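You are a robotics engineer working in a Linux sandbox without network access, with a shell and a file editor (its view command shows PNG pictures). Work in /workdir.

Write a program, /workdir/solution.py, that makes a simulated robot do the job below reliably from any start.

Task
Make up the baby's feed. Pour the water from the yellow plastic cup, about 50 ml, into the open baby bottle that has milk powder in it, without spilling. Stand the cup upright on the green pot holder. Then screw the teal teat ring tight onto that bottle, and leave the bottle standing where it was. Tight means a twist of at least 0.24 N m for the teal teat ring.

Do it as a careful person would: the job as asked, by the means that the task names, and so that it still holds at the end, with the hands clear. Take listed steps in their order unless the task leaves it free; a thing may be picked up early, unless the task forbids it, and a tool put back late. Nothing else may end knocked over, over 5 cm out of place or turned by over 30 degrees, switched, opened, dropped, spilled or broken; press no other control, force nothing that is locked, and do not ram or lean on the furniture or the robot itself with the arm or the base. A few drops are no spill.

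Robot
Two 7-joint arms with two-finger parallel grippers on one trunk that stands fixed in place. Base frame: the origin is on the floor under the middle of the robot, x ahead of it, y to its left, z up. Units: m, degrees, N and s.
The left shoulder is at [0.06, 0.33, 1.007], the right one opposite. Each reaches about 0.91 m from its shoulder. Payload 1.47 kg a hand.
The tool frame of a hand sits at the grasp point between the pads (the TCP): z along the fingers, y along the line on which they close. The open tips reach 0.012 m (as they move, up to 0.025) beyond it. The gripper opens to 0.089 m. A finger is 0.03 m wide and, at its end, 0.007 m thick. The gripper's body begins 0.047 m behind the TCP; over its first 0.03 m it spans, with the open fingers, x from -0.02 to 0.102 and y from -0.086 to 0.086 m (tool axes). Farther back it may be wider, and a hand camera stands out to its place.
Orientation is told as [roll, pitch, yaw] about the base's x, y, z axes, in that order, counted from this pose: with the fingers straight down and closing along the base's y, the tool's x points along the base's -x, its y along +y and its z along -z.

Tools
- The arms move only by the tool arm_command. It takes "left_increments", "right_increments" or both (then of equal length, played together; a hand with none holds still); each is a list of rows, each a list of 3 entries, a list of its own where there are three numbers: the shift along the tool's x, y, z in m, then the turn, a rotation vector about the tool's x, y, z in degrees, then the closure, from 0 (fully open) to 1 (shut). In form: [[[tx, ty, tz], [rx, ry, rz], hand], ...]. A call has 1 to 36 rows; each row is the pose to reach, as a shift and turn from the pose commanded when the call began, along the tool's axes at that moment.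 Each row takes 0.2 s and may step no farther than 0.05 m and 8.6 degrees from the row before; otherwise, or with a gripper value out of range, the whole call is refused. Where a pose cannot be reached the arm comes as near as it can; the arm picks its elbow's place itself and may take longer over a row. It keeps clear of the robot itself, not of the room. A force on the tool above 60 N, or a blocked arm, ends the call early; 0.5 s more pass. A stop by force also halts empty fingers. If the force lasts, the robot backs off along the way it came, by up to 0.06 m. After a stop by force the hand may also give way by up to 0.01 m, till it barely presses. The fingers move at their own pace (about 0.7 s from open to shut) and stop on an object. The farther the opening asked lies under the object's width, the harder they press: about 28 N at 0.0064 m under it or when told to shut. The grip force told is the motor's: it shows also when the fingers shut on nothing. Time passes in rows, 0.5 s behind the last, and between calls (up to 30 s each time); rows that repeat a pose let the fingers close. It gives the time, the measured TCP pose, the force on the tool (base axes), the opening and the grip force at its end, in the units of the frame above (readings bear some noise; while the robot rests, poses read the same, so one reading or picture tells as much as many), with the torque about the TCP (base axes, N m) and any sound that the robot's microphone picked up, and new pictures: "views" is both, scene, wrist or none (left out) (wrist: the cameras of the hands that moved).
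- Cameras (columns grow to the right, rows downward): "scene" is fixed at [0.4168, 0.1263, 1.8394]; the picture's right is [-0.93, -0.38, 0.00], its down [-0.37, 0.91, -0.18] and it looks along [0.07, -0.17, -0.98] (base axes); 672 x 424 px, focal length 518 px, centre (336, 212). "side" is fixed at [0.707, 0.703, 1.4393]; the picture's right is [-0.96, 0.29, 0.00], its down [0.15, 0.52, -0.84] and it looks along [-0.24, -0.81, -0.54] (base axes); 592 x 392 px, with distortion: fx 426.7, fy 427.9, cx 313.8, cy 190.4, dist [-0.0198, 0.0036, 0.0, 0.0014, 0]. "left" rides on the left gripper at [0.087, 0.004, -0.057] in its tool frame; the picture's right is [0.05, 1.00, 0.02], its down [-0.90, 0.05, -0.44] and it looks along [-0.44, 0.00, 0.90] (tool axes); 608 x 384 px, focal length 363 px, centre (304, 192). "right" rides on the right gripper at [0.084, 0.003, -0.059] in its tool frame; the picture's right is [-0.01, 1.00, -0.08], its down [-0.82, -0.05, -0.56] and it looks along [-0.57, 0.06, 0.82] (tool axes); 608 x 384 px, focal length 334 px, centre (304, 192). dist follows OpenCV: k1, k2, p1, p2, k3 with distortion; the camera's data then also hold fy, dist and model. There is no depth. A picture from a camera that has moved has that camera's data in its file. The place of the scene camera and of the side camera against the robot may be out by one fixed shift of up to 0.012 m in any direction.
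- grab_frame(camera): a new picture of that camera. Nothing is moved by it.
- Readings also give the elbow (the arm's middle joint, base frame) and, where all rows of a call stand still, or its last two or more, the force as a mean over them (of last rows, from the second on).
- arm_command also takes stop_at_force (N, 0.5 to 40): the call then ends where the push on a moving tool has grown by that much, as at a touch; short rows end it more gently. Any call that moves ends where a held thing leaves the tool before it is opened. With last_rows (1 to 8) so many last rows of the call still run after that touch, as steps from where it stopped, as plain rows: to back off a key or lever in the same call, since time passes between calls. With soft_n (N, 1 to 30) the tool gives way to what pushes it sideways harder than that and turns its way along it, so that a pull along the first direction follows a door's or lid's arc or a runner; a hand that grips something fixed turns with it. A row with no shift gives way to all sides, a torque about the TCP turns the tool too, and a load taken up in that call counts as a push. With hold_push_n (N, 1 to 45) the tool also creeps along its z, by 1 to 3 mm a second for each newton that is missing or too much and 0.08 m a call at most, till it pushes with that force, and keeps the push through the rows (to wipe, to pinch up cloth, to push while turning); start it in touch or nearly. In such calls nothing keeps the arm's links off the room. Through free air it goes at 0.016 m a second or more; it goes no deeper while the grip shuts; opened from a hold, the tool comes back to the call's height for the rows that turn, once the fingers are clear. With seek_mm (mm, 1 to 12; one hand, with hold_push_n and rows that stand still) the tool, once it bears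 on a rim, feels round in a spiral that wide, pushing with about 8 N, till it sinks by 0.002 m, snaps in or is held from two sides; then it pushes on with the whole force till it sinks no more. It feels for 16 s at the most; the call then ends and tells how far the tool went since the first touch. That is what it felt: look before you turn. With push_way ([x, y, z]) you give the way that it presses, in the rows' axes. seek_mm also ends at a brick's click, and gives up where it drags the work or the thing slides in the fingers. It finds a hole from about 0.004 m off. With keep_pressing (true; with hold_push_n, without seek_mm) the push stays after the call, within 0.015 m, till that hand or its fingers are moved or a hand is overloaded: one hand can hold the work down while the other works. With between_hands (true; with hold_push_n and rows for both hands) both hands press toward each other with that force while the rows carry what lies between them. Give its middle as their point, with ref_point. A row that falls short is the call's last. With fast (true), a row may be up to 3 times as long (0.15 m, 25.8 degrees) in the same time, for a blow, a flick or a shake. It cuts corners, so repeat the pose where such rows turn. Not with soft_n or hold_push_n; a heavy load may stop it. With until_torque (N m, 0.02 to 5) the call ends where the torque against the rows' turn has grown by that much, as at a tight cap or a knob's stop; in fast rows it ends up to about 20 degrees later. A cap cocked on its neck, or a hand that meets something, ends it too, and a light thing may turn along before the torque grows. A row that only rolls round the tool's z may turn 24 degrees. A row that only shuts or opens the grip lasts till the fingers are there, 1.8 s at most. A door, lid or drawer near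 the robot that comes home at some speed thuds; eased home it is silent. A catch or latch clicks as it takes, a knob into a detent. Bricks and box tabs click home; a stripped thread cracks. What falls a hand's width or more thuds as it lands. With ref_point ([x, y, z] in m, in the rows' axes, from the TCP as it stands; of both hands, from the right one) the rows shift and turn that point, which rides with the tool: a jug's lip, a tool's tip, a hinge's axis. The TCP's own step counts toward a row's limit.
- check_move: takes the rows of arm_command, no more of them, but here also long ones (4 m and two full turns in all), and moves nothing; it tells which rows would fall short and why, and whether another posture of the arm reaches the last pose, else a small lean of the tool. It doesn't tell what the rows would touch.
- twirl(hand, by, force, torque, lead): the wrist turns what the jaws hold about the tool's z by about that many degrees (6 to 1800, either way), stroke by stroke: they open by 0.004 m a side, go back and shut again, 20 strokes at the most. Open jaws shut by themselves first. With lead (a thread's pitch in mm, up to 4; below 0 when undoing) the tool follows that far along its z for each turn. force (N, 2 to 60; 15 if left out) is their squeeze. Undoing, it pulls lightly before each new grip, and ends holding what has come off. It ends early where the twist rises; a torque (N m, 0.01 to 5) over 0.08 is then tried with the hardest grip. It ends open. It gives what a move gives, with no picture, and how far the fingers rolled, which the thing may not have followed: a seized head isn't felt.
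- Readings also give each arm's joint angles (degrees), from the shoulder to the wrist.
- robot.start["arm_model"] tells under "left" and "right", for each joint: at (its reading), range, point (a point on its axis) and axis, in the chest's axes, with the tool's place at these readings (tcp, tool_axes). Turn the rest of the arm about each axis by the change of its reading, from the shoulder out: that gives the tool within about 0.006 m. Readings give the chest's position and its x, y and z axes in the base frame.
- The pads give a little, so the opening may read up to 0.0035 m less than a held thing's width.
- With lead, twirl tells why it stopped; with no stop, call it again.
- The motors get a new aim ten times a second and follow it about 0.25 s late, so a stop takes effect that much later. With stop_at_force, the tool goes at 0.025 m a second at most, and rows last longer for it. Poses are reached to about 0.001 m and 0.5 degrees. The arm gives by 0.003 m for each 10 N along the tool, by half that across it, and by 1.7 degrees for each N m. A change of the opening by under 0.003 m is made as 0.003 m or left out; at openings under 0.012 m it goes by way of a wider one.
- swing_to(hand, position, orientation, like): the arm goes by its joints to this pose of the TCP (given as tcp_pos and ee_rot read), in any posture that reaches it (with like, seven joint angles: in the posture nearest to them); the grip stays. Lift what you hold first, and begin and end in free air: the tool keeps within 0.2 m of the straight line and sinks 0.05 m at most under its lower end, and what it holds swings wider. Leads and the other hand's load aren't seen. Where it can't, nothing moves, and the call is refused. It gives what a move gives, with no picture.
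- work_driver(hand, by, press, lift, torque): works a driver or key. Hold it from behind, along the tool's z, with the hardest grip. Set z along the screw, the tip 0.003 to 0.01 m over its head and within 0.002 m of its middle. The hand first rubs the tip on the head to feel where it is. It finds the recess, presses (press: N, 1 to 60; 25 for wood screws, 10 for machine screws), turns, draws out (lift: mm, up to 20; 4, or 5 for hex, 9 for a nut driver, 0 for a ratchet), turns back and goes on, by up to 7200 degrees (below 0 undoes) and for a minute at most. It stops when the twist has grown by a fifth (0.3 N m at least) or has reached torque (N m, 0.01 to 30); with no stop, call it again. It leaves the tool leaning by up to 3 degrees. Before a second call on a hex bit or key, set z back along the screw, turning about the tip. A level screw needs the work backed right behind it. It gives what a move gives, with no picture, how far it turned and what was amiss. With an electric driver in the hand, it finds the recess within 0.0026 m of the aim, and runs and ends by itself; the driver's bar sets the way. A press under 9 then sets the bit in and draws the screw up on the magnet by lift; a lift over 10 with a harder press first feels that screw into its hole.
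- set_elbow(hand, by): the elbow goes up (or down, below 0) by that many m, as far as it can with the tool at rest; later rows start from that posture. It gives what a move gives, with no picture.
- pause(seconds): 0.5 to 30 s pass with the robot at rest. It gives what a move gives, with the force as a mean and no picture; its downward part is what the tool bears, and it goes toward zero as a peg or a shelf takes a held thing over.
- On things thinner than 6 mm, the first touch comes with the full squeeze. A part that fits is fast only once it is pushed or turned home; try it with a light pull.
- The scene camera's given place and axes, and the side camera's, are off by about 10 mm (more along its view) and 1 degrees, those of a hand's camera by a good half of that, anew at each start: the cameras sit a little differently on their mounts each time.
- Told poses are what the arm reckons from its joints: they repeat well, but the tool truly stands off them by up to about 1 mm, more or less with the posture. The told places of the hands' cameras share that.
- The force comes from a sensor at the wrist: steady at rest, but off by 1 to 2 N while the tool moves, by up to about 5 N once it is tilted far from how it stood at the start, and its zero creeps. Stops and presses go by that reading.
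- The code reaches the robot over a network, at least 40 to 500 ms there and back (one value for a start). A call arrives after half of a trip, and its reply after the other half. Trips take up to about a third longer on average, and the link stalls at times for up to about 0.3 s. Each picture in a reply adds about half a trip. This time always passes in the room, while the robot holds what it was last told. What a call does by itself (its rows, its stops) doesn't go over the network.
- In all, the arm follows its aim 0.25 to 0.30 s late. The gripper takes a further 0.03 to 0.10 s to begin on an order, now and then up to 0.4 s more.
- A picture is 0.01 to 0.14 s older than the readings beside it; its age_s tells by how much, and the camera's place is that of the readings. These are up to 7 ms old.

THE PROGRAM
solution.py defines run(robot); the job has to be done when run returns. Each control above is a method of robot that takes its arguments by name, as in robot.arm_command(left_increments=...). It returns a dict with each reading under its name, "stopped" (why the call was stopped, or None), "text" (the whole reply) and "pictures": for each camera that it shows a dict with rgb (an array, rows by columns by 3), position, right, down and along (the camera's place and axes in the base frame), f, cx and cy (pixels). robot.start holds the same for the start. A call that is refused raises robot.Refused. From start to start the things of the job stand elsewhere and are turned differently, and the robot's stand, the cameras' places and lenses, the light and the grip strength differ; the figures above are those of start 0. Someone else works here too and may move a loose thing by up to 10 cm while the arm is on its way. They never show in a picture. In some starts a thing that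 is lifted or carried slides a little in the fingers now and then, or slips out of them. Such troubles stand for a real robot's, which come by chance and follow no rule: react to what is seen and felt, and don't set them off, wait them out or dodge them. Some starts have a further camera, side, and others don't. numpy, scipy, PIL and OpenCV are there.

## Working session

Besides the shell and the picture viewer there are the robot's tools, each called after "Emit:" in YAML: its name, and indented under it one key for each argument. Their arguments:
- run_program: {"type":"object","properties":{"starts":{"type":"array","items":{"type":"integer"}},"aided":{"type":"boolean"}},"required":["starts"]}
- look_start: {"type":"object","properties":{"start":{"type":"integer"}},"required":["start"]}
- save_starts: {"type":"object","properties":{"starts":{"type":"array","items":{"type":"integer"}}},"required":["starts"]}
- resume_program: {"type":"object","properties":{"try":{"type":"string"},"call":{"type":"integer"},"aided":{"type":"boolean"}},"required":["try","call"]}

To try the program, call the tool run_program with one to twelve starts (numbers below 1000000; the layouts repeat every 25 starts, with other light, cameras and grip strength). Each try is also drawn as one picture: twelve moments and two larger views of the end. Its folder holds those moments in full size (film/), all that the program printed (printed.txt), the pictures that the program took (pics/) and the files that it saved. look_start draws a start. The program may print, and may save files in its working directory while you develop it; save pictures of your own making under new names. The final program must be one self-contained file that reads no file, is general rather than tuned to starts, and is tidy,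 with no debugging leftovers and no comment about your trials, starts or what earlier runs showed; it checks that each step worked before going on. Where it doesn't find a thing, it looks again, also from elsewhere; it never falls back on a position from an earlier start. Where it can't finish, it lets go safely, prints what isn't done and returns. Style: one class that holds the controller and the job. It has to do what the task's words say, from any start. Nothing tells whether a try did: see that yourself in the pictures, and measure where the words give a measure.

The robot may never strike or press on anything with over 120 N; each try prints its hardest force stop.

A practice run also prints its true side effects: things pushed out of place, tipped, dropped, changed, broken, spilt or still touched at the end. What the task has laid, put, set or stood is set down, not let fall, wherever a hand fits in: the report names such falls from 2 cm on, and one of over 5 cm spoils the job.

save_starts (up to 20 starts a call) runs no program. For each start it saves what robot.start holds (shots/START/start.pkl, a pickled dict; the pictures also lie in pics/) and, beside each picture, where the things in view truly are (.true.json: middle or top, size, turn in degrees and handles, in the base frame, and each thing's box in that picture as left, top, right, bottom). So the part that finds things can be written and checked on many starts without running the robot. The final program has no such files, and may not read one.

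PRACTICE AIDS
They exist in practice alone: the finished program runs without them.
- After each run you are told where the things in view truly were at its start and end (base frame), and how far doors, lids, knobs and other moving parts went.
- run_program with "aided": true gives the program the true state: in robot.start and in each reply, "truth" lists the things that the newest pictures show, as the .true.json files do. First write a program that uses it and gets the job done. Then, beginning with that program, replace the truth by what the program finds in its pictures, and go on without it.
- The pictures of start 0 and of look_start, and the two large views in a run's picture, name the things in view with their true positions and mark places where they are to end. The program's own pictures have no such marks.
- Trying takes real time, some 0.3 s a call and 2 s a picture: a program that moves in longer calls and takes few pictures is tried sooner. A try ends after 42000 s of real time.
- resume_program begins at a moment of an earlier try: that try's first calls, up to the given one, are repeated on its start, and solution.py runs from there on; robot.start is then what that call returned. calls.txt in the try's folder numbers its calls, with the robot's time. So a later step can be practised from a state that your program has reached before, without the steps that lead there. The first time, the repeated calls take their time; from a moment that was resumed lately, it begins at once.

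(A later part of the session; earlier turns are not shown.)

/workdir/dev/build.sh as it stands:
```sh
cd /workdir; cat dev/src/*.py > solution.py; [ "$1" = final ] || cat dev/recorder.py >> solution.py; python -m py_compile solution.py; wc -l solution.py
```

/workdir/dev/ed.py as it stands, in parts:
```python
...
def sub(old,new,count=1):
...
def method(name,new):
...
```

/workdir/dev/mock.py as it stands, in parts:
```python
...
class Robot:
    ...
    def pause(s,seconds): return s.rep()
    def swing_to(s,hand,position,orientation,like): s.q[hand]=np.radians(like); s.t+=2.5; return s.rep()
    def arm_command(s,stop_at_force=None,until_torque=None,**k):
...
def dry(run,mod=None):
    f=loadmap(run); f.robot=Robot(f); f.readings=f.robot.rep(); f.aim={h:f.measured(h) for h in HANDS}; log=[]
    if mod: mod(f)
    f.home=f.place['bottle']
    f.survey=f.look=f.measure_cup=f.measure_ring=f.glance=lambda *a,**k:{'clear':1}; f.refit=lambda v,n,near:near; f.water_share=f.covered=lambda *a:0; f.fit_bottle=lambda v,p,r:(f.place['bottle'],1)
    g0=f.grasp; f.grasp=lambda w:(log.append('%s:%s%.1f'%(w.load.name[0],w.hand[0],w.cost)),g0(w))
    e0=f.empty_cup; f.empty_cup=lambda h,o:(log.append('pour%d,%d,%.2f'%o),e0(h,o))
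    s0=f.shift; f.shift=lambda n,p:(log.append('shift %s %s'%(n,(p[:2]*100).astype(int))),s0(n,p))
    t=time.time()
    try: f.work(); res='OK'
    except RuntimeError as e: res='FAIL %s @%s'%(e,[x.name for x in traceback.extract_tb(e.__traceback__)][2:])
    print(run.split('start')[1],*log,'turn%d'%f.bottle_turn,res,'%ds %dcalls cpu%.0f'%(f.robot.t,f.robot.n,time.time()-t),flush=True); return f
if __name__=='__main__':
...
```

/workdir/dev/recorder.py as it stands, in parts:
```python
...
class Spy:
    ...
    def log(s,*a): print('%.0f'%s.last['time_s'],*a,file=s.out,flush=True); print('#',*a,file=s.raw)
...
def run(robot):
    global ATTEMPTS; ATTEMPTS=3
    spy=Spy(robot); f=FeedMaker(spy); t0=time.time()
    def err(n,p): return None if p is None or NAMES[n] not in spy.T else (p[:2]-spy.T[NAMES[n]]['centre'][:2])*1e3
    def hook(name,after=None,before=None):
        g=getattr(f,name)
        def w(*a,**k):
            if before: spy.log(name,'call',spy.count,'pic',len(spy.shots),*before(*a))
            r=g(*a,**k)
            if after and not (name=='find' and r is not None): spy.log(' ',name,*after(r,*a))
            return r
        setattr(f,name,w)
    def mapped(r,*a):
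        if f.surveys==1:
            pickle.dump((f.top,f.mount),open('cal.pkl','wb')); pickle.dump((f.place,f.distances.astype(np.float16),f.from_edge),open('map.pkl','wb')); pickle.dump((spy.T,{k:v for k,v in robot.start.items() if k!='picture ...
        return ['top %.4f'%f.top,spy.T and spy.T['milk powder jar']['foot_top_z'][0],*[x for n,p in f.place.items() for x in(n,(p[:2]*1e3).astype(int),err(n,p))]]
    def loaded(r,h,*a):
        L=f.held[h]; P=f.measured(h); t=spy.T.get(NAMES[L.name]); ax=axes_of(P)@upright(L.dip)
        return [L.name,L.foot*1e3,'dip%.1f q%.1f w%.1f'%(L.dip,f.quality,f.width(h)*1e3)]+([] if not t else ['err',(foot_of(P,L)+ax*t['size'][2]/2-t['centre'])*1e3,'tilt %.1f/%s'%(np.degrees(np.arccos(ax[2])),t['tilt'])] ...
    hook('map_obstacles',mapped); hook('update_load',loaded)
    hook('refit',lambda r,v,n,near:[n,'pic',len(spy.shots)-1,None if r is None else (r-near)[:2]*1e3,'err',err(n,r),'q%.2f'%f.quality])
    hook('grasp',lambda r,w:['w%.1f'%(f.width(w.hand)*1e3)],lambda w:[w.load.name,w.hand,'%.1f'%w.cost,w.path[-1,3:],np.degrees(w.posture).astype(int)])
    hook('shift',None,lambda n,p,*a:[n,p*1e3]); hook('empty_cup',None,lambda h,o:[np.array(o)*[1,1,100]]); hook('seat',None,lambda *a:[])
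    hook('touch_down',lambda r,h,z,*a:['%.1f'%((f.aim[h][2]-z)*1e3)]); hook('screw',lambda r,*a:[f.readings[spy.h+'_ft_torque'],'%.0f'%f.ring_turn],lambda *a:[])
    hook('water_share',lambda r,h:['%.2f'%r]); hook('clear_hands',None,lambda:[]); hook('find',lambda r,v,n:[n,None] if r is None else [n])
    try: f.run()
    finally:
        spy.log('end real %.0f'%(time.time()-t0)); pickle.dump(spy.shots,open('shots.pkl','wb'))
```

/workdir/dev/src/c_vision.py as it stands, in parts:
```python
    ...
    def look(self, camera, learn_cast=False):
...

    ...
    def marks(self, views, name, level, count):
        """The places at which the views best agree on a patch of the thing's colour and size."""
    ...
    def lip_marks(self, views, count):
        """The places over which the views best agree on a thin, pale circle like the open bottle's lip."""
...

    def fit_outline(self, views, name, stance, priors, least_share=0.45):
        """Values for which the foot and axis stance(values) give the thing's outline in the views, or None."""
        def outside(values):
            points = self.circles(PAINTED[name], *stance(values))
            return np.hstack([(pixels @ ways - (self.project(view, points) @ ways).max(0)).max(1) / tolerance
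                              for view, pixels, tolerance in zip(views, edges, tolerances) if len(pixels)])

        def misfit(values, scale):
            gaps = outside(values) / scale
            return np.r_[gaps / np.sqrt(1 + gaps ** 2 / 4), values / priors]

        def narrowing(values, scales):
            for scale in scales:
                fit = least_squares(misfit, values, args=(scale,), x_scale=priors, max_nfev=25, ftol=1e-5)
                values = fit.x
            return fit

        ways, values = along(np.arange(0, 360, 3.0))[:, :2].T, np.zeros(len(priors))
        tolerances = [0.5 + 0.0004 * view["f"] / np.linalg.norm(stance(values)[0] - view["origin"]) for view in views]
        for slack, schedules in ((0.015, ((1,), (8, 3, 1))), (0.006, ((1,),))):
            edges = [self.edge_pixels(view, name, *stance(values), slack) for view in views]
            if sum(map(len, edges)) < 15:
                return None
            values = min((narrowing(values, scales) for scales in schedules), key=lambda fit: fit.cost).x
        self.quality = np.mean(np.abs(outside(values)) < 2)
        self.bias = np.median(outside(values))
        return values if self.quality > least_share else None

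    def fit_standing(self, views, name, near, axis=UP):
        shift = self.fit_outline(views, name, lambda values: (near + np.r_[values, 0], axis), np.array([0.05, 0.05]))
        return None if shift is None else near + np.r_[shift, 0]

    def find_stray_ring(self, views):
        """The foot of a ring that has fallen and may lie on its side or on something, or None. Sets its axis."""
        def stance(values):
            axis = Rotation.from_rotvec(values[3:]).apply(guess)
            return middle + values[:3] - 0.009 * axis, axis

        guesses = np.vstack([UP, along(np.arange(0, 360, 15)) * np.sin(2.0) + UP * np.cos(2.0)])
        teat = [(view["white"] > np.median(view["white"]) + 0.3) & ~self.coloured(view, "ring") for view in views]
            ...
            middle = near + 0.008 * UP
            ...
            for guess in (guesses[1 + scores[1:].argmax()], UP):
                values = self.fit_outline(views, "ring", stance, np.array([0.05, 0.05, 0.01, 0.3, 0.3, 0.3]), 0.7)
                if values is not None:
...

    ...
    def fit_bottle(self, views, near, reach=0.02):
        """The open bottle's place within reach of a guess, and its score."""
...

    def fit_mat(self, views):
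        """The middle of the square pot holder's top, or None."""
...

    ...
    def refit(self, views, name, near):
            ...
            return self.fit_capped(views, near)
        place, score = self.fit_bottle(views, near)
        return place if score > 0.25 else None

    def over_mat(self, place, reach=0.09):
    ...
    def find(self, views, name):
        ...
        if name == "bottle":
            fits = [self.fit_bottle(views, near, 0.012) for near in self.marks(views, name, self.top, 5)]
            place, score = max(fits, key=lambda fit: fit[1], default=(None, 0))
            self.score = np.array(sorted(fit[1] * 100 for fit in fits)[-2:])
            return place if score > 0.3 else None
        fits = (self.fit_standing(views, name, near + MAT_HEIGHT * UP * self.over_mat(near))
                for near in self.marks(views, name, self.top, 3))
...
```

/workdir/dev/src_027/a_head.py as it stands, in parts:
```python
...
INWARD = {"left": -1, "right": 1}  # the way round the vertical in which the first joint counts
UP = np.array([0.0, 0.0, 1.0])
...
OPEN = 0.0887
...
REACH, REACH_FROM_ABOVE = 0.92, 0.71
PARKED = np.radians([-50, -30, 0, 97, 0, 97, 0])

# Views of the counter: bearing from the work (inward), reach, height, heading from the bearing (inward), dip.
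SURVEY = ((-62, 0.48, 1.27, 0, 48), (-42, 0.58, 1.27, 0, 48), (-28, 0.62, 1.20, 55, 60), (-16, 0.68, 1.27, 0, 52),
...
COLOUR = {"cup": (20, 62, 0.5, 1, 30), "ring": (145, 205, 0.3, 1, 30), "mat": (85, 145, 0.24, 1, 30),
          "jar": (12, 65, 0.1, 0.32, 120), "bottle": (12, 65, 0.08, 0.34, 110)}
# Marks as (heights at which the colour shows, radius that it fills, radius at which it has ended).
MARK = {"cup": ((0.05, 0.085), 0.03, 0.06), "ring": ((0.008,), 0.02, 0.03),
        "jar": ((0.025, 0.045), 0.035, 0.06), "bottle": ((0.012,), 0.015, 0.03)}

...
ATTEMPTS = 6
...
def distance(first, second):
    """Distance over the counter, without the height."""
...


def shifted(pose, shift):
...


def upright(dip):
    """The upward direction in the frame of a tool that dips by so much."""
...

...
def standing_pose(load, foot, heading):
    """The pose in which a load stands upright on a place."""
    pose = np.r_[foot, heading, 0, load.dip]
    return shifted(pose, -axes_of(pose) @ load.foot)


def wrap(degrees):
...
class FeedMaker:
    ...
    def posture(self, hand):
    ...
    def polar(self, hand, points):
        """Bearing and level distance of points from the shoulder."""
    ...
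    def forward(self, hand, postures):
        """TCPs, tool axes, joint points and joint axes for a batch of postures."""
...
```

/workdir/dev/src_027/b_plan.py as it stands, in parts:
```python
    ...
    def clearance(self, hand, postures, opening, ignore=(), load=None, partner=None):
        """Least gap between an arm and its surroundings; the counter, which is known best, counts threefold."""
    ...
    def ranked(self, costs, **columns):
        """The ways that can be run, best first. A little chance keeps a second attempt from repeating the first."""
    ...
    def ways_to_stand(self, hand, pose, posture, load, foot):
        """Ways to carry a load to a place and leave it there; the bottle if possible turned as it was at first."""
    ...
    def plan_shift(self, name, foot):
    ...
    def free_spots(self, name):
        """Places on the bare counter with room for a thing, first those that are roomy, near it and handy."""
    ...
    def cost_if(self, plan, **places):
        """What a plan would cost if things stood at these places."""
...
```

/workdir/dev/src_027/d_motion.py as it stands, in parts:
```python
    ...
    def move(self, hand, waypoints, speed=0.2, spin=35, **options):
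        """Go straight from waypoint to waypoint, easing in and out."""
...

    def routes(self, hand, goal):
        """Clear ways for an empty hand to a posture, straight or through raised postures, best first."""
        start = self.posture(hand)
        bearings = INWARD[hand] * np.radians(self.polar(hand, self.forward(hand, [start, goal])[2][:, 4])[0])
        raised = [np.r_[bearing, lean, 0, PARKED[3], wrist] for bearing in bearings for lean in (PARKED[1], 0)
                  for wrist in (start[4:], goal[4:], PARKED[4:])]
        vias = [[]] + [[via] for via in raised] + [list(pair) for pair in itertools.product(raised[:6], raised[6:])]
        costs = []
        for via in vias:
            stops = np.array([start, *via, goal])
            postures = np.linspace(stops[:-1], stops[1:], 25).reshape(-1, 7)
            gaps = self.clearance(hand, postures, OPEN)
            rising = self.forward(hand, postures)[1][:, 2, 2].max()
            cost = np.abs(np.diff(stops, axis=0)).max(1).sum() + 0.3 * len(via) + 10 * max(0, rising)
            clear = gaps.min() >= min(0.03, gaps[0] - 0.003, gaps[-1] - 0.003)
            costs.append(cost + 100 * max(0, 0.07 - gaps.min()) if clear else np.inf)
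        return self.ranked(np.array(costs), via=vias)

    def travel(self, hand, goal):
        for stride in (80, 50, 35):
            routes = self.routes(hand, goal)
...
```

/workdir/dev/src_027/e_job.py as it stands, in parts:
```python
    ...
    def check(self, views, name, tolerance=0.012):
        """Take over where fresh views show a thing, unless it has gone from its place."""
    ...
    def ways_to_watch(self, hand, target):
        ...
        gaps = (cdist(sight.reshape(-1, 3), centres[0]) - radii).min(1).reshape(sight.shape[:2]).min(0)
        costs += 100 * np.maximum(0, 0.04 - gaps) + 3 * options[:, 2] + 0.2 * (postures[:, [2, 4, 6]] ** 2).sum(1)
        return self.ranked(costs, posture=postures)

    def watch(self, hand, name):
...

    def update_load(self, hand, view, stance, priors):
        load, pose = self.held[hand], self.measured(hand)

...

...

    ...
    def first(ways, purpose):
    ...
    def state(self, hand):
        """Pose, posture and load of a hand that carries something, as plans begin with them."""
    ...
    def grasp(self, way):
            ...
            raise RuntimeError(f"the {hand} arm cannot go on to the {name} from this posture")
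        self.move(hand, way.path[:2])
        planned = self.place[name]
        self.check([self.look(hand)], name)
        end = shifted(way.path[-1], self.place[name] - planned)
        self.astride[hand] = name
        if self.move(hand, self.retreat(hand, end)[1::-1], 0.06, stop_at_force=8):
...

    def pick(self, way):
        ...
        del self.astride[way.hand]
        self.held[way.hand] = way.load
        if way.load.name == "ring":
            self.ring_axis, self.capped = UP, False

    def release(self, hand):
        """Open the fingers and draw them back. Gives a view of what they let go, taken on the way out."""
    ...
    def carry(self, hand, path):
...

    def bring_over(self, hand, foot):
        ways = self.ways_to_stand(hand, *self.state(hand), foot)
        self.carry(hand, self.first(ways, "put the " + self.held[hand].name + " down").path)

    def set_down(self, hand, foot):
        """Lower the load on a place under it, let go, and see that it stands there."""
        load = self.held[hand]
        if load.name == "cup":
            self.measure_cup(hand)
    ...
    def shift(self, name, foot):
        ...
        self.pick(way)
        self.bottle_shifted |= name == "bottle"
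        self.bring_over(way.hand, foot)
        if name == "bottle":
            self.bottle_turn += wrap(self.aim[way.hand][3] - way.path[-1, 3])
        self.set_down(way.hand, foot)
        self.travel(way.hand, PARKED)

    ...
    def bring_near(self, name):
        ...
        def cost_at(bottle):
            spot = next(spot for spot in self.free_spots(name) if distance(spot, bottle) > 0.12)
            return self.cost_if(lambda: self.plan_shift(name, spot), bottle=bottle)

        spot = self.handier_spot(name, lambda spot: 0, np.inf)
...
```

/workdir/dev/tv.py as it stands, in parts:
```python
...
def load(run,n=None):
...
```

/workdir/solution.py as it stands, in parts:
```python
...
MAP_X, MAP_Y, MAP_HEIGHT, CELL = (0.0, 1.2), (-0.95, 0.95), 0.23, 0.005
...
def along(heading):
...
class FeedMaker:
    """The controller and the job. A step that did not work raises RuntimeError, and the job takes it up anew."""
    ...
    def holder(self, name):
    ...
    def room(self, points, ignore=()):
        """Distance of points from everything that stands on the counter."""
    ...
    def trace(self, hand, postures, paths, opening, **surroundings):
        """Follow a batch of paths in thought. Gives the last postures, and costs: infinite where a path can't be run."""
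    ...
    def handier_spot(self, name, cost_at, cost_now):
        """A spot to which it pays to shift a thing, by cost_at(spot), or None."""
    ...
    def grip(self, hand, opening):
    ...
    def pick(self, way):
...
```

```bash
cd /workdir && export OMP_NUM_THREADS=1 OPENBLAS_NUM_THREADS=1; cat > dev/e1.py <<'E'
import sys; sys.path.insert(0,'dev')
from ed import *
# lip search instead of powder colour
sub('''          "jar": (12, 65, 0.1, 0.32, 120), "bottle": (12, 65, 0.08, 0.34, 110)}''','''          "jar": (12, 65, 0.1, 0.32, 120)}''')
sub('''MARK = {"cup": ((0.05, 0.085), 0.03, 0.06), "ring": ((0.008,), 0.02, 0.03),
        "jar": ((0.025, 0.045), 0.035, 0.06), "bottle": ((0.012,), 0.015, 0.03)}''','''MARK = {"cup": ((0.05, 0.085), 0.03, 0.06), "ring": ((0.008,), 0.02, 0.03), "jar": ((0.025, 0.045), 0.035, 0.06)}
LEAST_FIT = {"cup": 0.35, "ring": 0.6}  # the share of a thing's edge pixels that has to lie on its outline''')
sub('''stance, priors, least_share=0.45):''','''stance, priors):''')
sub('''        self.bias = np.median(outside(values))
        return values if self.quality > least_share else None''','''        return values if self.quality > LEAST_FIT[name] else None''')
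sub('''0.3, 0.3, 0.3]), 0.7)''','''0.3, 0.3, 0.3]))''')
method('fit_standing','''
    def fit_standing(self, views, name, near, axis=UP):
        shift = self.fit_outline(views, name, lambda values: (near + values, axis), np.array([0.05, 0.05, 0.0005]))
        return None if shift is None else near + np.r_[shift[:2], 0]
''')
sub('''        place, score = self.fit_bottle(views, near)
        return place if score > 0.25 else None
''','''        return self.likeliest_bottle(views, [near], 0.02)
''')
sub('''            fits = [self.fit_bottle(views, near, 0.012) for near in self.marks(views, name, self.top, 5)]
            place, score = max(fits, key=lambda fit: fit[1], default=(None, 0))
            self.score = np.array(sorted(fit[1] * 100 for fit in fits)[-2:])
            return place if score > 0.3 else None
''','''            return self.likeliest_bottle(views, self.lip_marks(views, 5), 0.006)
''')
sub('''    def fit_mat(self''','''    def likeliest_bottle(self, views, guesses, reach):
        """The open bottle's place near one of the guesses, or None. Few views have to show it the more clearly."""
        fits = [self.fit_bottle(views, near, reach) for near in guesses]
        return max(fits + [(None, 0.28 + 0.18 / np.sqrt(len(views)))], key=lambda fit: fit[1])[0]

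    def fit_mat(self''')
# low grip
sub('''    """The pose in which a load stands upright on a place."""
    pose = np.r_[foot, heading, 0, load.dip]
''','''    """The pose in which a load stands on a place: upright, unless it is held so low that the hand would touch."""
    pose = np.r_[foot, heading, 0, max(load.dip, 38 + 500 * load.foot @ upright(load.dip))]
''')
sub('''            spot = next(spot for spot in self.free_spots(name) if distance(spot, bottle) > 0.12)
            return self.cost_if(lambda: self.plan_shift(name, spot), bottle=bottle)
''','''            spot = self.first([spot for spot in self.free_spots(name) if distance(spot, bottle) > 0.12], "make room")
            return self.cost_if(lambda: self.plan_shift(name, spot), bottle=bottle)
''')
# turn of the bottle, also when it is put aside
sub('''        self.held[way.hand] = way.load
        if way.load.name == "ring":
            self.ring_axis, self.capped = UP, False
''','''        self.held[way.hand] = way.load
        self.bottle_shifted |= way.load.name == "bottle"
        if way.load.name == "ring":
            self.ring_axis, self.capped = UP, False
''')
sub('''        self.bottle_shifted |= name == "bottle"
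        self.bring_over(way.hand, foot)
        if name == "bottle":
            self.bottle_turn += wrap(self.aim[way.hand][3] - way.path[-1, 3])
''','''        self.bring_over(way.hand, foot)
''')
method('bring_over','''
    def bring_over(self, hand, foot):
        name = self.held[hand].name
        path = self.first(self.ways_to_stand(hand, *self.state(hand), foot), f"put the {name} down").path
        self.carry(hand, path)
        if name == "bottle":
            self.bottle_turn += path[-1, 3] - path[0, 3]
''')
method('run','''
    def succeeds(self, step):
        try:
            step()
        except (RuntimeError, ValueError, LookupError, self.robot.Refused) as trouble:
            print("Trouble:", trouble)
            return False
        return True

    def run(self):
        for _ in range(ATTEMPTS):
            if self.succeeds(self.work):
                break
            if self.distances is not None and not any(self.succeeds(self.clear_hands) for _ in range(ATTEMPTS)):
                break
        steps = {"pouring the water": self.poured, "standing the cup on the pot holder": self.cup_stood,
                 "screwing the ring tight": self.tight, "putting the bottle back": not self.bottle_shifted,
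                 "letting go": not self.held and not self.astride}
        undone = [step for step, done in steps.items() if not done]
        print("Not done: " + ", ".join(undone) if undone else "The feed is made up.")

''')
method('routes','''
    def routes(self, hand, goal):
        """Clear ways for an empty hand to a posture, straight or through raised postures, best first."""
        ends = np.array([self.posture(hand), goal])
        bearings = INWARD[hand] * np.radians(self.polar(hand, self.forward(hand, ends)[2][:, 4])[0])
        leaving, arriving = ([np.r_[bearing, lean, 0, PARKED[3], wrist] for lean in (PARKED[1], 0)
                              for wrist in (*ends[:, 4:], PARKED[4:])] + [end + lift for lift in LIFTS]
                             for end, bearing in zip(ends, bearings))
        vias = [()] + [(via,) for via in leaving + arriving] + list(itertools.product(leaving, arriving))
        costs = []
        for via in vias:
            stops = np.array([ends[0], *via, goal])
            postures = np.linspace(stops[:-1], stops[1:], 25).reshape(-1, 7)
            gaps = self.clearance(hand, postures, OPEN)
            rising = self.forward(hand, postures)[1][:, 2, 2].max()
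            cost = np.abs(np.diff(stops, axis=0)).max(1).sum() + 0.3 * len(via) + 20 * max(0, rising)
            clear = gaps.min() >= min(0.03, gaps[0] - 0.003, gaps[-1] - 0.003)
            costs.append(cost + 100 * max(0, 0.07 - gaps.min()) if clear else np.inf)
        return self.ranked(np.array(costs), via=vias)
''')
sub('''PARKED = np.radians([-50, -30, 0, 97, 0, 97, 0])
''','''PARKED = np.radians([-50, -30, 0, 97, 0, 97, 0])
LIFTS = np.radians([[0, -12, 0, 0, 0, 0, 0], [0, -25, 0, 0, 0, 0, 0]])
''')
E
python dev/e1.py; tail -25 dev/src/e_job.py | head -30; grep -n -B3 -A12 "SWING OFF" runs/027_start1027/raw.txt | grep -v "^.*#" | awk '{print $1,$2,$3,$4,$5,$6,$7,$8,$9,$10,"|",$19,$20,$21,$22,$23,$24,$25,$26}' | head -14
```

```text
            self.shift("bottle", self.home)
        raise RuntimeError("the bottle is not back at its place")

    def succeeds(self, step):
        try:
            step()
        except (RuntimeError, ValueError, LookupError, self.robot.Refused) as trouble:
            print("Trouble:", trouble)
            return False
        return True

    def run(self):
        for _ in range(ATTEMPTS):
            if self.succeeds(self.work):
                break
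            if self.distances is not None and not any(self.succeeds(self.clear_hands) for _ in range(ATTEMPTS)):
                break
        steps = {"pouring the water": self.poured, "standing the cup on the pot holder": self.cup_stood,
                 "screwing the ring tight": self.tight, "putting the bottle back": not self.bottle_shifted,
                 "letting go": not self.held and not self.astride}
        undone = [step for step, done in steps.items() if not done]
        print("Not done: " + ", ".join(undone) if undone else "The feed is made up.")

def run(robot):
    FeedMaker(robot).run()
74-84 193.4 arm_c l [0.5154, 0.2097, 1.0134] [0.6, 74.4, -163.6] | [ 35 -19 -5 151 -110 48 133]
75-86 196.5 swing r [0.4209, -0.7576, 1.4605] [0.6, 79.8, 130.6] | [ 19 -27 -49 92 -56 30 35]
77-87 201.2 swing r [0.3717, -0.7004, 1.5801] [-179.9, 35.7, -50.0] | [-115 -33 43 101 -175 45 -149] 
79-88 204.2 swing r [0.5684, -0.5858, 1.2104] [-78.5, -42.8, 39.2] | [ -58 -17 27 120 -116 10 -100]
80-89 206.4 swing r [0.5601, -0.0996, 1.0378] [60.6, -3.0, -54.7] | [ -9 -3 18 138 -58 -26 -49]
81-90 209.4 swing r [0.3923, 0.0586, 0.9558] [0.2, 71.9, -130.5] | [ 47 12 2 157 0 -61 0]
83-92 212.2 swing r [0.6572, -0.335, 1.265] [179.6, 71.8, -1.0] | [ 0 6 -1 127 0 -61 0]
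84-93 215.1 swing r [0.3721, -0.7016, 1.579] [-180.0, 35.6, -50.4] | [-24 0 -25 96 0 -61 0] 
86-94 218.5 swing r [0.4074, -0.7749, 1.4564] [-17.5, 79.4, 113.5] | [-35 -14 -14 96 0 17 0] 
87-95 221.1 swing r [0.2692, -0.5783, 1.2758] [0.1, 16.3, 130.1] | [-49 -30 0 97 0 96 0] 
89-97 223.9 arm_c l [0.5143, 0.2081, 0.9249] [-0.6, 74.8, -164.9] | [ 35 -4 -3 152 -119 55 151]
90-98 227.8 arm_c l [0.5149, 0.2088, 0.9019] [-0.6, 74.8, -164.8] | [ 36 0 -3 152 -121 58 155]
92-99 229.0 arm_c l [0.5149, 0.2088, 0.9019] [-0.6, 74.8, -164.8] | [ 36 0 -3 152 -121 58 155]
93-100 231.3 arm_c l [0.4494, 0.1911, 0.9203] [-0.5, 74.8, -164.8] | [ 41 -11 3 161 -108 61 150]
```

```bash
cd /workdir && export OMP_NUM_THREADS=1 OPENBLAS_NUM_THREADS=1; cat > dev/e1.py <<'E'
import sys; sys.path.insert(0,'dev')
from ed import *
sub('''        costs += 100 * np.maximum(0, 0.04 - gaps) + 3 * options[:, 2] + 0.2 * (postures[:, [2, 4, 6]] ** 2).sum(1)
''','''        costs += 100 * np.maximum(0, 0.04 - gaps) + 3 * options[:, 2]
        costs += 0.2 * (postures[:, [2, 4, 6]] ** 2).sum(1) + 3 * np.maximum(0, -postures[:, 5])
''')
sub('''"The feed is made up.")

def run''','''"The feed is made up.")


def run''')
t=open('dev/mock.py').read()
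t=t.replace("def swing_to(s,hand,position,orientation,like): s.q","def swing_to(s,hand,position,orientation,like): s.rise=max(getattr(s,'rise',-1),s.f.forward(hand,np.linspace(s.q[hand],np.radians(like),9))[1][:,2,2].max()); s.q").replace("'turn%d'%f.bottle_turn,","'turn%d rise%.2f'%(f.bottle_turn,f.robot.rise),")
open('dev/mock.py','w').write(t)
E
python dev/e1.py; (python dev/mock.py 1000 1026 1027 1028 1029 1030 1031 1032 1033 1009 1035 1011 1044 > /tmp/m1.txt 2>&1 &  python dev/mock.py 1012 1013 1014 1040 1016 1017 1018 1045 1021 1022 1023 1049 > /tmp/m2.txt 2>&1; wait); cat /tmp/m1.txt /tmp/m2.txt
```

```text
1000 c:l1.1 pour42,1,0.07 b:l2.0 r:r1.6 turn0 rise-0.14 OK 215s 110calls cpu18
1026 shift bottle [ 42 -24] b:l1.0 c:l1.1 pour-118,-1,0.07 b:l1.6 r:r1.2 shift bottle [ 60 -25] b:l0.3 turn0 rise-0.14 OK 278s 138calls cpu17
1027 shift bottle [ 46 -26] b:r1.2 c:l1.3 pour-41,1,0.04 b:l1.6 r:r1.3 shift bottle [ 70 -24] b:l0.8 turn0 rise-0.14 OK 272s 135calls cpu21
1028 c:r1.2 pour81,1,0.07 b:l1.5 r:r1.3 turn0 rise-0.14 OK 220s 109calls cpu15
1029 shift bottle [50  0] b:r0.8 c:l1.6 pour-67,-1,0.07 b:l1.9 r:r1.6 shift bottle [ 78 -17] b:r1.0 turn0 rise-0.14 OK 289s 141calls cpu27
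1030 c:l1.4 pour-61,1,0.07 b:l2.8 r:r2.2 turn0 rise-0.00 OK 218s 109calls cpu18
1031 shift bottle [50 19] b:l0.9 c:l1.5 pour42,1,0.04 b:r1.5 r:l1.3 shift bottle [71 51] b:l0.7 turn0 rise-0.14 OK 288s 139calls cpu20
1032 c:l1.0 pour15,1,0.07 b:l2.1 r:r1.4 turn0 rise0.00 OK 220s 111calls cpu15
1033 c:l1.0 pour-101,-1,0.07 b:l1.6 r:r1.3 turn0 rise-0.14 OK 223s 111calls cpu13
1009 shift bottle [52 -8] b:r1.0 c:l1.6 pour17,1,0.07 b:l1.5 r:r1.3 shift bottle [81 -9] b:l0.7 turn-2 rise-0.14 OK 277s 137calls cpu20
1035 shift bottle [56 11] b:r2.5 c:l1.2 pour36,1,0.12 b:l1.7 r:r1.5 shift bottle [88 -3] b:r1.4 turn-6 rise-0.14 OK 293s 140calls cpu39
1011 c:l1.0 pour16,1,0.07 b:l1.5 r:r1.3 turn0 rise-0.14 OK 215s 109calls cpu15
1044 shift bottle [57 -2] b:r0.8 c:l1.0 pour25,1,0.07 b:l2.0 r:r1.7 shift bottle [ 78 -17] b:r0.7 turn0 rise-0.14 OK 272s 137calls cpu21
1012 c:l1.1 pour-4,1,0.07 b:l3.7 r:r3.0 turn0 rise0.00 OK 218s 111calls cpu18
1013 c:l1.3 pour3,1,0.12 b:l1.8 r:r1.6 turn0 rise-0.14 OK 219s 111calls cpu15
1014 shift bottle [42 -8] b:l0.7 c:l1.5 pour-94,-1,0.12 b:r1.5 r:l1.2 shift bottle [81 -4] b:r0.7 turn0 rise-0.14 OK 281s 137calls cpu64
1040 shift bottle [52 13] b:l2.3 c:l1.2 pour36,1,0.12 b:l2.0 r:r1.7 shift bottle [82  9] b:l1.6 turn0 rise-0.14 OK 282s 138calls cpu51
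1016 c:l1.0 pour13,1,0.07 b:l1.9 r:r1.2 turn0 rise0.00 OK 214s 109calls cpu13
1017 shift bottle [ 52 -12] b:r1.5 c:l1.1 pour15,1,0.07 b:l1.5 r:r1.3 shift bottle [ 91 -15] b:r1.1 turn0 rise-0.14 OK 284s 139calls cpu13
1018 shift bottle [ 34 -34] b:r1.5 c:l1.6 pour-112,-1,0.12 b:l2.3 r:r2.0 shift bottle [ 71 -56] b:r2.5 turn0 rise-0.14 OK 297s 140calls cpu56
1045 c:l1.5 pour-63,-1,0.12 b:l1.5 r:r1.2 turn0 rise-0.14 OK 221s 110calls cpu12
1021 c:l1.2 pour-24,1,0.04 b:l1.6 r:r1.3 turn0 rise-0.14 OK 215s 108calls cpu15
1022 shift bottle [ 42 -28] b:l1.3 c:r1.6 pour-68,-1,0.12 b:l1.6 r:r1.3 shift bottle [ 69 -24] b:l0.7 turn0 rise-0.14 OK 283s 139calls cpu20
1023 c:l1.1 pour-5,1,0.07 b:l1.5 r:r1.2 turn0 rise-0.14 OK 213s 109calls cpu15
1049 shift bottle [48 21] b:l2.0 c:l1.8 pour-60,-1,0.22 b:r1.5 r:l1.2 shift bottle [71 46] b:l2.2 turn0 rise-0.14 OK 284s 138calls cpu65
```

```bash
cd /workdir && cat > dev/t2.py <<'E'
import sys,pickle,glob
import numpy as np
n=0; names=set()
for run in sorted(glob.glob('runs/*/truth.pkl')):
    try: T,start=pickle.load(open(run,'rb'))
    except Exception: continue
    n+=1; names|=set(T)
    for t in start.get('truth') or []:
        if t['name'] in T:
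            d=np.linalg.norm(np.array(t['centre'])-T[t['name']]['centre'])
            if d>.004: print(run,t['name'],d)
print(n,names)
E
python dev/t2.py
```

```text
52 {'right socket switch', 'onion end', 'jar lid', 'teal teat ring', 'sink light switch', 'milk powder jar', 'measuring scoop', 'plastic cup', 'left socket switch', 'kettle switch', 'electric kettle', 'kettle lid', 'baby bottle hood', 'chopping board', 'ceiling light switch', 'lemon peel', 'baby bottle', 'pot holder'}
```

```bash
cd /workdir && grep -n "queue\|getcwd" dev/*.py | head -5; cat > dev/e1.py <<'E'
import sys; sys.path.insert(0,'dev')
from ed import *
sub('''        self.move(hand, way.path[:2])
        planned = self.place[name]
        self.check([self.look(hand)], name)
        end = shifted(way.path[-1], self.place[name] - planned)
''','''        (hover, back, end), planned = way.path, self.place[name]
        for waypoints in ([hover, (hover + back) / 2], [back]):
            self.move(hand, waypoints)
            self.check([self.look(hand)], name)
        end = shifted(end, self.place[name] - planned)
''')
E
python dev/e1.py
```

```text
dev/exp_pour.py:7:    Q=eval(open('/workdir/dev/queue.txt').read()); par=Q[0]
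dev/exp_pour.py:8:    try: open('/workdir/dev/queue.txt','w').write(repr(Q[1:]))
```

```bash
cd /workdir && python - <<'E'
t=open('dev/recorder.py').read()
if 'experiment' not in t:
    t=t.replace("    try: f.run()\n","    if 'experiment' in globals(): experiment(f,spy)\n    try: f.run()\n    except StopAsyncIteration: print('experiment over')\n").replace("ATTEMPTS=3","ATTEMPTS=4")
    t=t.replace("f=FeedMaker(spy);","f=FeedMaker(spy); f.quality=0;")
open('dev/recorder.py','w').write(t)
E
cat > dev/exp_rec.py <<'E'

def experiment(f,spy):
    kind=SCEN[tuple(np.round(spy.start['left_tcp_pos'],4).tolist())]; spy.log('SCENARIO',kind); print(kind); rng=np.random.default_rng(int(spy.start['left_tcp_pos'][0]*1e4)); done=set()
    def once(k):
        if k in done: return False
        done.add(k); return True
    def over(*a): raise StopAsyncIteration
    def before(name,fn):
        g=getattr(f,name)
        def w(*a,**k): fn(*a); return g(*a,**k)
        setattr(f,name,w)
    def nopour(): f.poured=True; f.cup_on_mat=lambda:True
    def displace(name,d):
        for a in rng.permutation(np.arange(0,360,15)):
            p=f.place[name]+d*along(a); i=((p[:2]-[MAP_X[0],MAP_Y[0]])/CELL).astype(int)
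            if name=='mat' or f.room(p[None],[name])[0]>.06 and f.from_edge[i[0],i[1]]>.04: f.place[name]=p; spy.log('DISPLACED',name,a); return
    if kind in('lay','drop'):
        def pour():
            nopour(); spot=f.handier_spot('ring',lambda s:0 if f.from_edge[int(s[0]/CELL),int((s[1]+.95)/CELL)]>.12 else 2,np.inf); w=f.plan_shift('ring',spot); f.pick(w); f.bring_over(w.hand,spot); h=w.hand
            p=f.aim[h].copy(); p[2]=f.top+(.04 if kind=='lay' else .09)
            ways=[np.array([f.aim[h],shifted(f.aim[h],.04*UP),shifted(p,.03*UP)+[0,0,0,t,0,d-p[5]],p+[0,0,0,t,0,d-p[5]]]) for t in range(-90,91,30) for d in(22,)]
            c=f.trace(h,f.posture(h),ways,.045,ignore=['ring'])[1]+rng.uniform(0,2,len(ways)); assert np.isfinite(c.min())
            f.carry(h,ways[c.argmin()]); f.astride[h]=f.held.pop(h).name; f.grip(h,.085); spy.pause(seconds=1); raise RuntimeError('laid over')
        f.pour=pour; f.screw=over
    if kind=='moved':
        before('pour',lambda:once('c') and displace('cup',.07)); before('cap',lambda:once('r') and displace('ring',.06))
        before('carry',lambda h,p:f.holder('cup') and once('b') and displace('bottle',.05)); before('stand_cup',lambda:once('m') and displace('mat',.06)); f.screw=over
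    if kind=='screw':
        f.pour=nopour
        def stop(*a):
            if f.ring_turn>250 and once('s'): raise RuntimeError('fake stop')
        before('turn_ring',stop)
    if kind=='aside':
        def stop(k):
            if once(k): raise RuntimeError('fake stop '+k)
        before('watch',lambda *a:stop('w')); before('seat',lambda *a:stop('s')); f.screw=over
E
cat > dev/scen.py <<'E'
import sys,pickle,glob,numpy as np
S={}
for a in sys.argv[1:]:
    n,k=a.split('='); st=pickle.load(open(sorted(glob.glob(f'runs/*_start{n}/truth.pkl'))[-1],'rb'))[1]; S[tuple(np.round(st['left_tcp_pos'],4).tolist())]=k
assert len(S)==len(sys.argv)-1
open('solution.py','a').write(open('dev/exp_rec.py').read()+'\nSCEN=%r\n'%S)
E
sh dev/build.sh; python dev/scen.py 1044=lay 1028=lay 1031=lay 1030=drop 1032=drop 1021=drop 1033=moved 1029=moved 1045=screw 1023=aside; python -m py_compile solution.py; OMP_NUM_THREADS=1 python dev/mock.py 1023
```

```text
1533 solution.py
1023 c:l1.1 pour-5,1,0.07 b:l1.5 r:r1.2 turn0 rise-0.14 OK 215s 112calls cpu14
```

Emit:
run_program:
  starts: [1044,1028,1031,1030,1032,1021,1033,1029,1045,1023]
  aided: true

```text
start 1044: the program ran to its end; ended at 372 s after 217 calls; force stops 0; side effects: bottle was pushed out of place; picture: runs/028_start1044/film.png
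truly, at the start (base frame, m): plastic cup middle [0.442, -0.063, 0.904], turned -138.0 degrees; baby bottle middle [0.784, -0.174, 0.9], turned 163.0 degrees; pot holder middle [0.457, 0.183, 0.86], turned -172.0 degrees; teal teat ring middle [0.477, -0.242, 0.881], turned -120.0 degrees; kettle lid middle [0.674, -0.387, 1.039], turned to -0.0 degrees (shut 0.0, open 80.0)
truly, at the end (base frame, m): plastic cup middle [0.442, -0.063, 0.904], turned -138.0 degrees; baby bottle middle [0.58, -0.03, 0.9], turned 166.0 degrees; pot holder middle [0.457, 0.183, 0.86], turned -172.0 degrees
truly, parts that move: kettle lid turns from 0 (shut) to 80 (open) degrees: -0 at the start, -0 to -0 on the way, -0 at the end; kettle switch turns from 0 (shut) to 12 (open) degrees: 0 at the start, 0 to 0 on the way, 0 at the end
lay
Trouble: laid over
Trouble: there is no clear way to screw the ring on
Trouble: there is no clear way to screw the ring on
Trouble: there is no clear way to screw the ring on
Not done: screwing the ring tight, putting the bottle back

start 1028: the program ran to its end; ended at 465 s after 250 calls; force stops 0; side effects: none; picture: runs/028_start1028/film.png
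truly, at the start (base frame, m): plastic cup middle [0.498, -0.25, 0.9], turned -68.0 degrees; baby bottle middle [0.561, -0.134, 0.896], turned -107.0 degrees; pot holder middle [0.704, 0.227, 0.856], turned -1.0 degrees; kettle switch middle [0.682, -0.404, 1.038], turned to 0.0 degrees (shut 0.0, open 12.0)
truly, at the end (base frame, m): plastic cup middle [0.498, -0.25, 0.9], turned -68.0 degrees; baby bottle middle [0.561, -0.137, 0.896], turned -107.0 degrees; pot holder middle [0.704, 0.227, 0.856], turned -1.0 degrees
truly, parts that move: kettle switch turns from 0 (shut) to 12 (open) degrees: 0 at the start, 0 to 0 on the way, 0 at the end; kettle lid turns from 0 (shut) to 80 (open) degrees: -0 at the start, -0 to -0 on the way, -0 at the end
lay
Trouble: laid over
Trouble: the ring is not where it was expected
Trouble: the ring is not where it was expected
Trouble: the ring is not where it was expected
Not done: screwing the ring tight

start 1031: the program ran to its end; ended at 530 s after 265 calls; force stops 0; side effects: bottle was pushed out of place; picture: runs/028_start1031/film.png
truly, at the start (base frame, m): plastic cup middle [0.458, 0.343, 0.903], turned -131.0 degrees; baby bottle middle [0.716, 0.515, 0.899], turned 93.0 degrees; pot holder middle [0.276, 0.535, 0.858], turned 18.0 degrees; milk powder jar middle [0.537, 0.466, 0.9], turned -97.0 degrees; measuring scoop middle [0.557, 0.46, 0.893], turned 172.0 degrees
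truly, at the end (base frame, m): plastic cup middle [0.458, 0.343, 0.903], turned -131.0 degrees; baby bottle middle [0.46, 0.212, 0.899], turned 94.0 degrees; pot holder middle [0.276, 0.535, 0.858], turned 18.0 degrees
truly, parts that move: ceiling light switch turns from -7 (shut) to 7 (open) degrees: 7 at the start, 7 to 7 on the way, 7 at the end; sink light switch turns from -7 (shut) to 7 (open) degrees: -7 at the start, -7 to -7 on the way, -7 at the end; right socket switch turns from -7 (shut) to 7 (open) degrees: -7 at the start, -7 to -7 on the way, -7 at the end; left socket switch turns from -7 (shut) to 7 (open) degrees: -7 at the start, -7 to -7 on the way, -7 at the end; kettle lid turns from 0 (shut) to 80 (open) degrees: -0 at the start, -0 to -0 on the way, -0 at the end; kettle switch turns from 0 (shut) to 12 (open) degrees: 0 at the start, 0 to 0 on the way, 0 at the end; kitchen scale tare button slides from 0 (shut) to 2 (open) mm: -0 at the start, -0 to -0 on the way, -0 at the end
lay
Trouble: laid over
Trouble: the left arm did not get there: it fell short
Trouble: the left arm did not get there: it fell short
Trouble: the ring is not where it was expected
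Trouble: the ring is not where it was expected
Trouble: the ring is not where it was expected
Not done: screwing the ring tight, putting the bottle back

start 1030: the program ran to its end; ended at 220 s after 124 calls; force stops 0; side effects: bottle is still touched; bottle/cap is still touched; picture: runs/028_start1030/film.png
truly, at the start (base frame, m): plastic cup middle [0.568, -0.031, 0.9], turned -43.0 degrees; baby bottle middle [0.52, -0.152, 0.896], turned -105.0 degrees; pot holder middle [0.568, 0.297, 0.855], turned -145.0 degrees; teal teat ring middle [0.59, -0.189, 0.877], turned -125.0 degrees
truly, at the end (base frame, m): plastic cup middle [0.568, -0.031, 0.9], turned -43.0 degrees; baby bottle middle [0.521, -0.151, 0.896], turned -105.0 degrees; pot holder middle [0.568, 0.297, 0.855], turned -145.0 degrees; teal teat ring middle [0.521, -0.151, 0.962], turned -149.0 degrees; jar lid middle [0.695, -0.062, 0.856], turned -109.0 degrees; measuring scoop middle [0.738, 0.08, 0.89], turned 128.0 degrees; milk powder jar middle [0.728, 0.099, 0.897], turned -142.0 degrees; electric kettle middle [0.852, -0.307, 0.946], turned -105.0 degrees; kettle lid middle [0.86, -0.281, 1.034], turned to -0.0 degrees (shut 0.0, open 80.0); kettle switch middle [0.832, -0.384, 1.038], turned to 0.0 degrees (shut 0.0, open 12.0)
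truly, parts that move: kettle lid turns from 0 (shut) to 80 (open) degrees: -0 at the start, -0 to -0 on the way, -0 at the end; kettle switch turns from 0 (shut) to 12 (open) degrees: 0 at the start, 0 to 0 on the way, 0 at the end; narrow cupboard door turns from 0 (shut) to 92 (open) degrees: 0 at the start, 0 to 0 on the way, 0 at the end
drop
Trouble: laid over
experiment over

start 1032: the program ran to its end; ended at 397 s after 239 calls; force stops 0; side effects: none; picture: runs/028_start1032/film.png
truly, at the start (base frame, m): plastic cup middle [0.58, 0.092, 0.897], turned -3.0 degrees; baby bottle middle [0.515, -0.113, 0.893], turned 31.0 degrees; pot holder middle [0.653, 0.254, 0.853], turned -82.0 degrees; teal teat ring middle [0.519, -0.199, 0.874], turned -112.0 degrees; kettle lid middle [0.679, -0.382, 1.032], turned to -0.0 degrees (shut 0.0, open 80.0); jar lid middle [0.624, -0.123, 0.854], turned -142.0 degrees
truly, at the end (base frame, m): plastic cup middle [0.58, 0.092, 0.897], turned -3.0 degrees; baby bottle middle [0.517, -0.113, 0.893], turned 31.0 degrees; pot holder middle [0.653, 0.254, 0.853], turned -82.0 degrees
truly, parts that move: kettle lid turns from 0 (shut) to 80 (open) degrees: -0 at the start, -0 to -0 on the way, -0 at the end; kettle switch turns from 0 (shut) to 12 (open) degrees: 0 at the start, 0 to 0 on the way, 0 at the end; right middle cupboard door turns from 0 (shut) to 92 (open) degrees: 0 at the start, 0 to 0 on the way, 0 at the end
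drop
Trouble: laid over
Trouble: the ring is not where it was expected
Trouble: the bottle is not where it was expected
Trouble: the ring is not where it was expected
Not done: screwing the ring tight

start 1021: the program ran to its end; ended at 234 s after 123 calls; force stops 0; side effects: bottle is still touched; bottle/cap is still touched; picture: runs/028_start1021/film.png
truly, at the start (base frame, m): plastic cup middle [0.566, -0.104, 0.902], turned 159.0 degrees; baby bottle middle [0.497, -0.286, 0.898], turned -173.0 degrees; pot holder middle [0.722, 0.218, 0.858], turned -1.0 degrees; jar lid middle [0.674, -0.144, 0.859], turned -138.0 degrees
truly, at the end (base frame, m): plastic cup middle [0.566, -0.104, 0.902], turned 159.0 degrees; baby bottle middle [0.498, -0.285, 0.898], turned -173.0 degrees; pot holder middle [0.722, 0.218, 0.858], turned -1.0 degrees; teal teat ring middle [0.498, -0.285, 0.964], turned -58.0 degrees; jar lid middle [0.674, -0.144, 0.859], turned -138.0 degrees; electric kettle middle [0.772, -0.496, 0.949], turned -144.0 degrees; milk powder jar middle [0.794, -0.056, 0.899], turned -114.0 degrees; measuring scoop middle [0.812, -0.068, 0.893], turned 155.0 degrees
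truly, parts that move: kettle lid turns from 0 (shut) to 80 (open) degrees: -0 at the start, -0 to -0 on the way, -0 at the end; kettle switch turns from 0 (shut) to 12 (open) degrees: 0 at the start, 0 to 0 on the way, 0 at the end; right middle cupboard door turns from 0 (shut) to 92 (open) degrees: 0 at the start, 0 to 0 on the way, 0 at the end
drop
Trouble: laid over
experiment over

start 1033: the program ran to its end; ended at 469 s after 235 calls; force stops 0; side effects: bottle is still touched; bottle/cap is still touched; picture: runs/028_start1033/film.png
truly, at the start (base frame, m): plastic cup middle [0.453, -0.073, 0.902], turned -3.0 degrees; baby bottle middle [0.47, -0.292, 0.898], turned 173.0 degrees; pot holder middle [0.588, 0.126, 0.858], turned 108.0 degrees; kettle switch middle [0.647, -0.431, 1.04], turned to 0.0 degrees (shut 0.0, open 12.0); teal teat ring middle [0.567, -0.307, 0.879], turned -133.0 degrees; milk powder jar middle [0.696, -0.09, 0.899], turned -139.0 degrees; measuring scoop middle [0.707, -0.108, 0.893], turned 130.0 degrees; kettle lid middle [0.753, -0.449, 1.037], turned to -0.0 degrees (shut 0.0, open 80.0)
truly, at the end (base frame, m): plastic cup middle [0.591, 0.113, 0.912], turned 11.0 degrees; baby bottle middle [0.471, -0.291, 0.898], turned 172.0 degrees; pot holder middle [0.588, 0.127, 0.858], turned 108.0 degrees; teal teat ring middle [0.471, -0.291, 0.964], turned -177.0 degrees; kettle switch middle [0.647, -0.431, 1.04], turned to 0.0 degrees (shut 0.0, open 12.0); jar lid middle [0.698, -0.206, 0.859], turned -126.0 degrees; measuring scoop middle [0.707, -0.108, 0.893], turned 130.0 degrees; electric kettle middle [0.726, -0.444, 0.949], turned 171.0 degrees; milk powder jar middle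 [0.696, -0.09, 0.899], turned -139.0 degrees; kettle lid middle [0.753, -0.449, 1.037], turned to -0.0 degrees (shut 0.0, open 80.0)
truly, parts that move: kettle switch turns from 0 (shut) to 12 (open) degrees: 0 at the start, 0 to 0 on the way, 0 at the end; kettle lid turns from 0 (shut) to 80 (open) degrees: -0 at the start, -0 to -0 on the way, -0 at the end
moved
Trouble: the cup is not where it was expected
Trouble: the ring is not where it was expected
experiment over

start 1029: the program ran to its end; ended at 673 s after 356 calls; force stops 0; side effects: bottle/cap on the floor; bottle was pushed out of place; picture: runs/028_start1029/film.png
truly, at the start (base frame, m): plastic cup middle [0.432, -0.246, 0.895], turned 38.0 degrees; baby bottle middle [0.786, -0.171, 0.891], turned -71.0 degrees; pot holder middle [0.821, 0.161, 0.85], turned 98.0 degrees
truly, at the end (base frame, m): plastic cup middle [0.816, 0.157, 0.905], turned 97.0 degrees; baby bottle middle [0.479, -0.029, 0.891], turned -70.0 degrees; pot holder middle [0.821, 0.161, 0.85], turned 98.0 degrees
truly, parts that move: right socket switch turns from -7 (shut) to 7 (open) degrees: -7 at the start, -7 to -7 on the way, -7 at the end; left socket switch turns from -7 (shut) to 7 (open) degrees: -7 at the start, -7 to -7 on the way, -7 at the end; kettle switch turns from 0 (shut) to 12 (open) degrees: 0 at the start, 0 to 0 on the way, 0 at the end; kettle lid turns from 0 (shut) to 80 (open) degrees: -0 at the start, -0 to -0 on the way, -0 at the end; right middle cupboard door turns from 0 (shut) to 92 (open) degrees: 0 at the start, 0 to 0 on the way, 0 at the end
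moved
Trouble: the cup is not where it was expected
Trouble: the ring is not where it was expected
Trouble: the ring does not go down over the neck
Trouble: the ring slipped out of the right hand
Not done: screwing the ring tight, putting the bottle back

start 1045: the program ran to its end; ended at 428 s after 217 calls; force stops 0; side effects: none; picture: runs/028_start1045/film.png
truly, at the start (base frame, m): plastic cup middle [0.725, -0.2, 0.901], turned -9.0 degrees; baby bottle middle [0.51, -0.175, 0.897], turned 101.0 degrees; pot holder middle [0.504, 0.141, 0.857], turned 28.0 degrees
truly, at the end (base frame, m): plastic cup middle [0.725, -0.2, 0.901], turned -9.0 degrees; baby bottle middle [0.51, -0.174, 0.897], turned 102.0 degrees; pot holder middle [0.504, 0.141, 0.857], turned 28.0 degrees
truly, parts that move: kettle lid turns from 0 (shut) to 80 (open) degrees: -0 at the start, -0 to -0 on the way, -0 at the end; kettle switch turns from 0 (shut) to 12 (open) degrees: 0 at the start, 0 to 0 on the way, 0 at the end
screw
Trouble: fake stop
Trouble: there is no clear way to screw the ring on
Trouble: there is no clear way to screw the ring on
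Trouble: there is no clear way to screw the ring on
Not done: screwing the ring tight

start 1023: the program ran to its end; ended at 459 s after 242 calls; force stops 0; side effects: bottle is still touched; bottle/cap is still touched; picture: runs/028_start1023/film.png
truly, at the start (base frame, m): plastic cup middle [0.436, -0.04, 0.91], turned -99.0 degrees; baby bottle middle [0.484, -0.186, 0.906], turned 84.0 degrees; pot holder middle [0.54, 0.164, 0.865], turned 6.0 degrees; jar lid middle [0.627, -0.096, 0.866], turned -74.0 degrees
truly, at the end (base frame, m): plastic cup middle [0.54, 0.152, 0.92], turned -104.0 degrees; baby bottle middle [0.485, -0.186, 0.906], turned 84.0 degrees; pot holder middle [0.542, 0.164, 0.865], turned 6.0 degrees; teal teat ring middle [0.485, -0.186, 0.972], turned -46.0 degrees; jar lid middle [0.627, -0.096, 0.866], turned -74.0 degrees; milk powder jar middle [0.689, -0.008, 0.907], turned -112.0 degrees; measuring scoop middle [0.708, -0.018, 0.9], turned 157.0 degrees; kettle switch middle [0.708, -0.402, 1.048], turned to 0.0 degrees (shut 0.0, open 12.0); electric kettle middle [0.788, -0.404, 0.956], turned 178.0 degrees; kettle lid middle [0.815, -0.406, 1.044], turned to -0.0 degrees (shut 0.0, open 80.0)
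truly, parts that move: kettle switch turns from 0 (shut) to 12 (open) degrees: 0 at the start, 0 to 0 on the way, 0 at the end; kettle lid turns from 0 (shut) to 80 (open) degrees: -0 at the start, -0 to -0 on the way, -0 at the end; right middle cupboard door turns from 0 (shut) to 92 (open) degrees: 0 at the start, 0 to 0 on the way, 0 at the end
aside
Trouble: fake stop w
Trouble: fake stop s
experiment over
```

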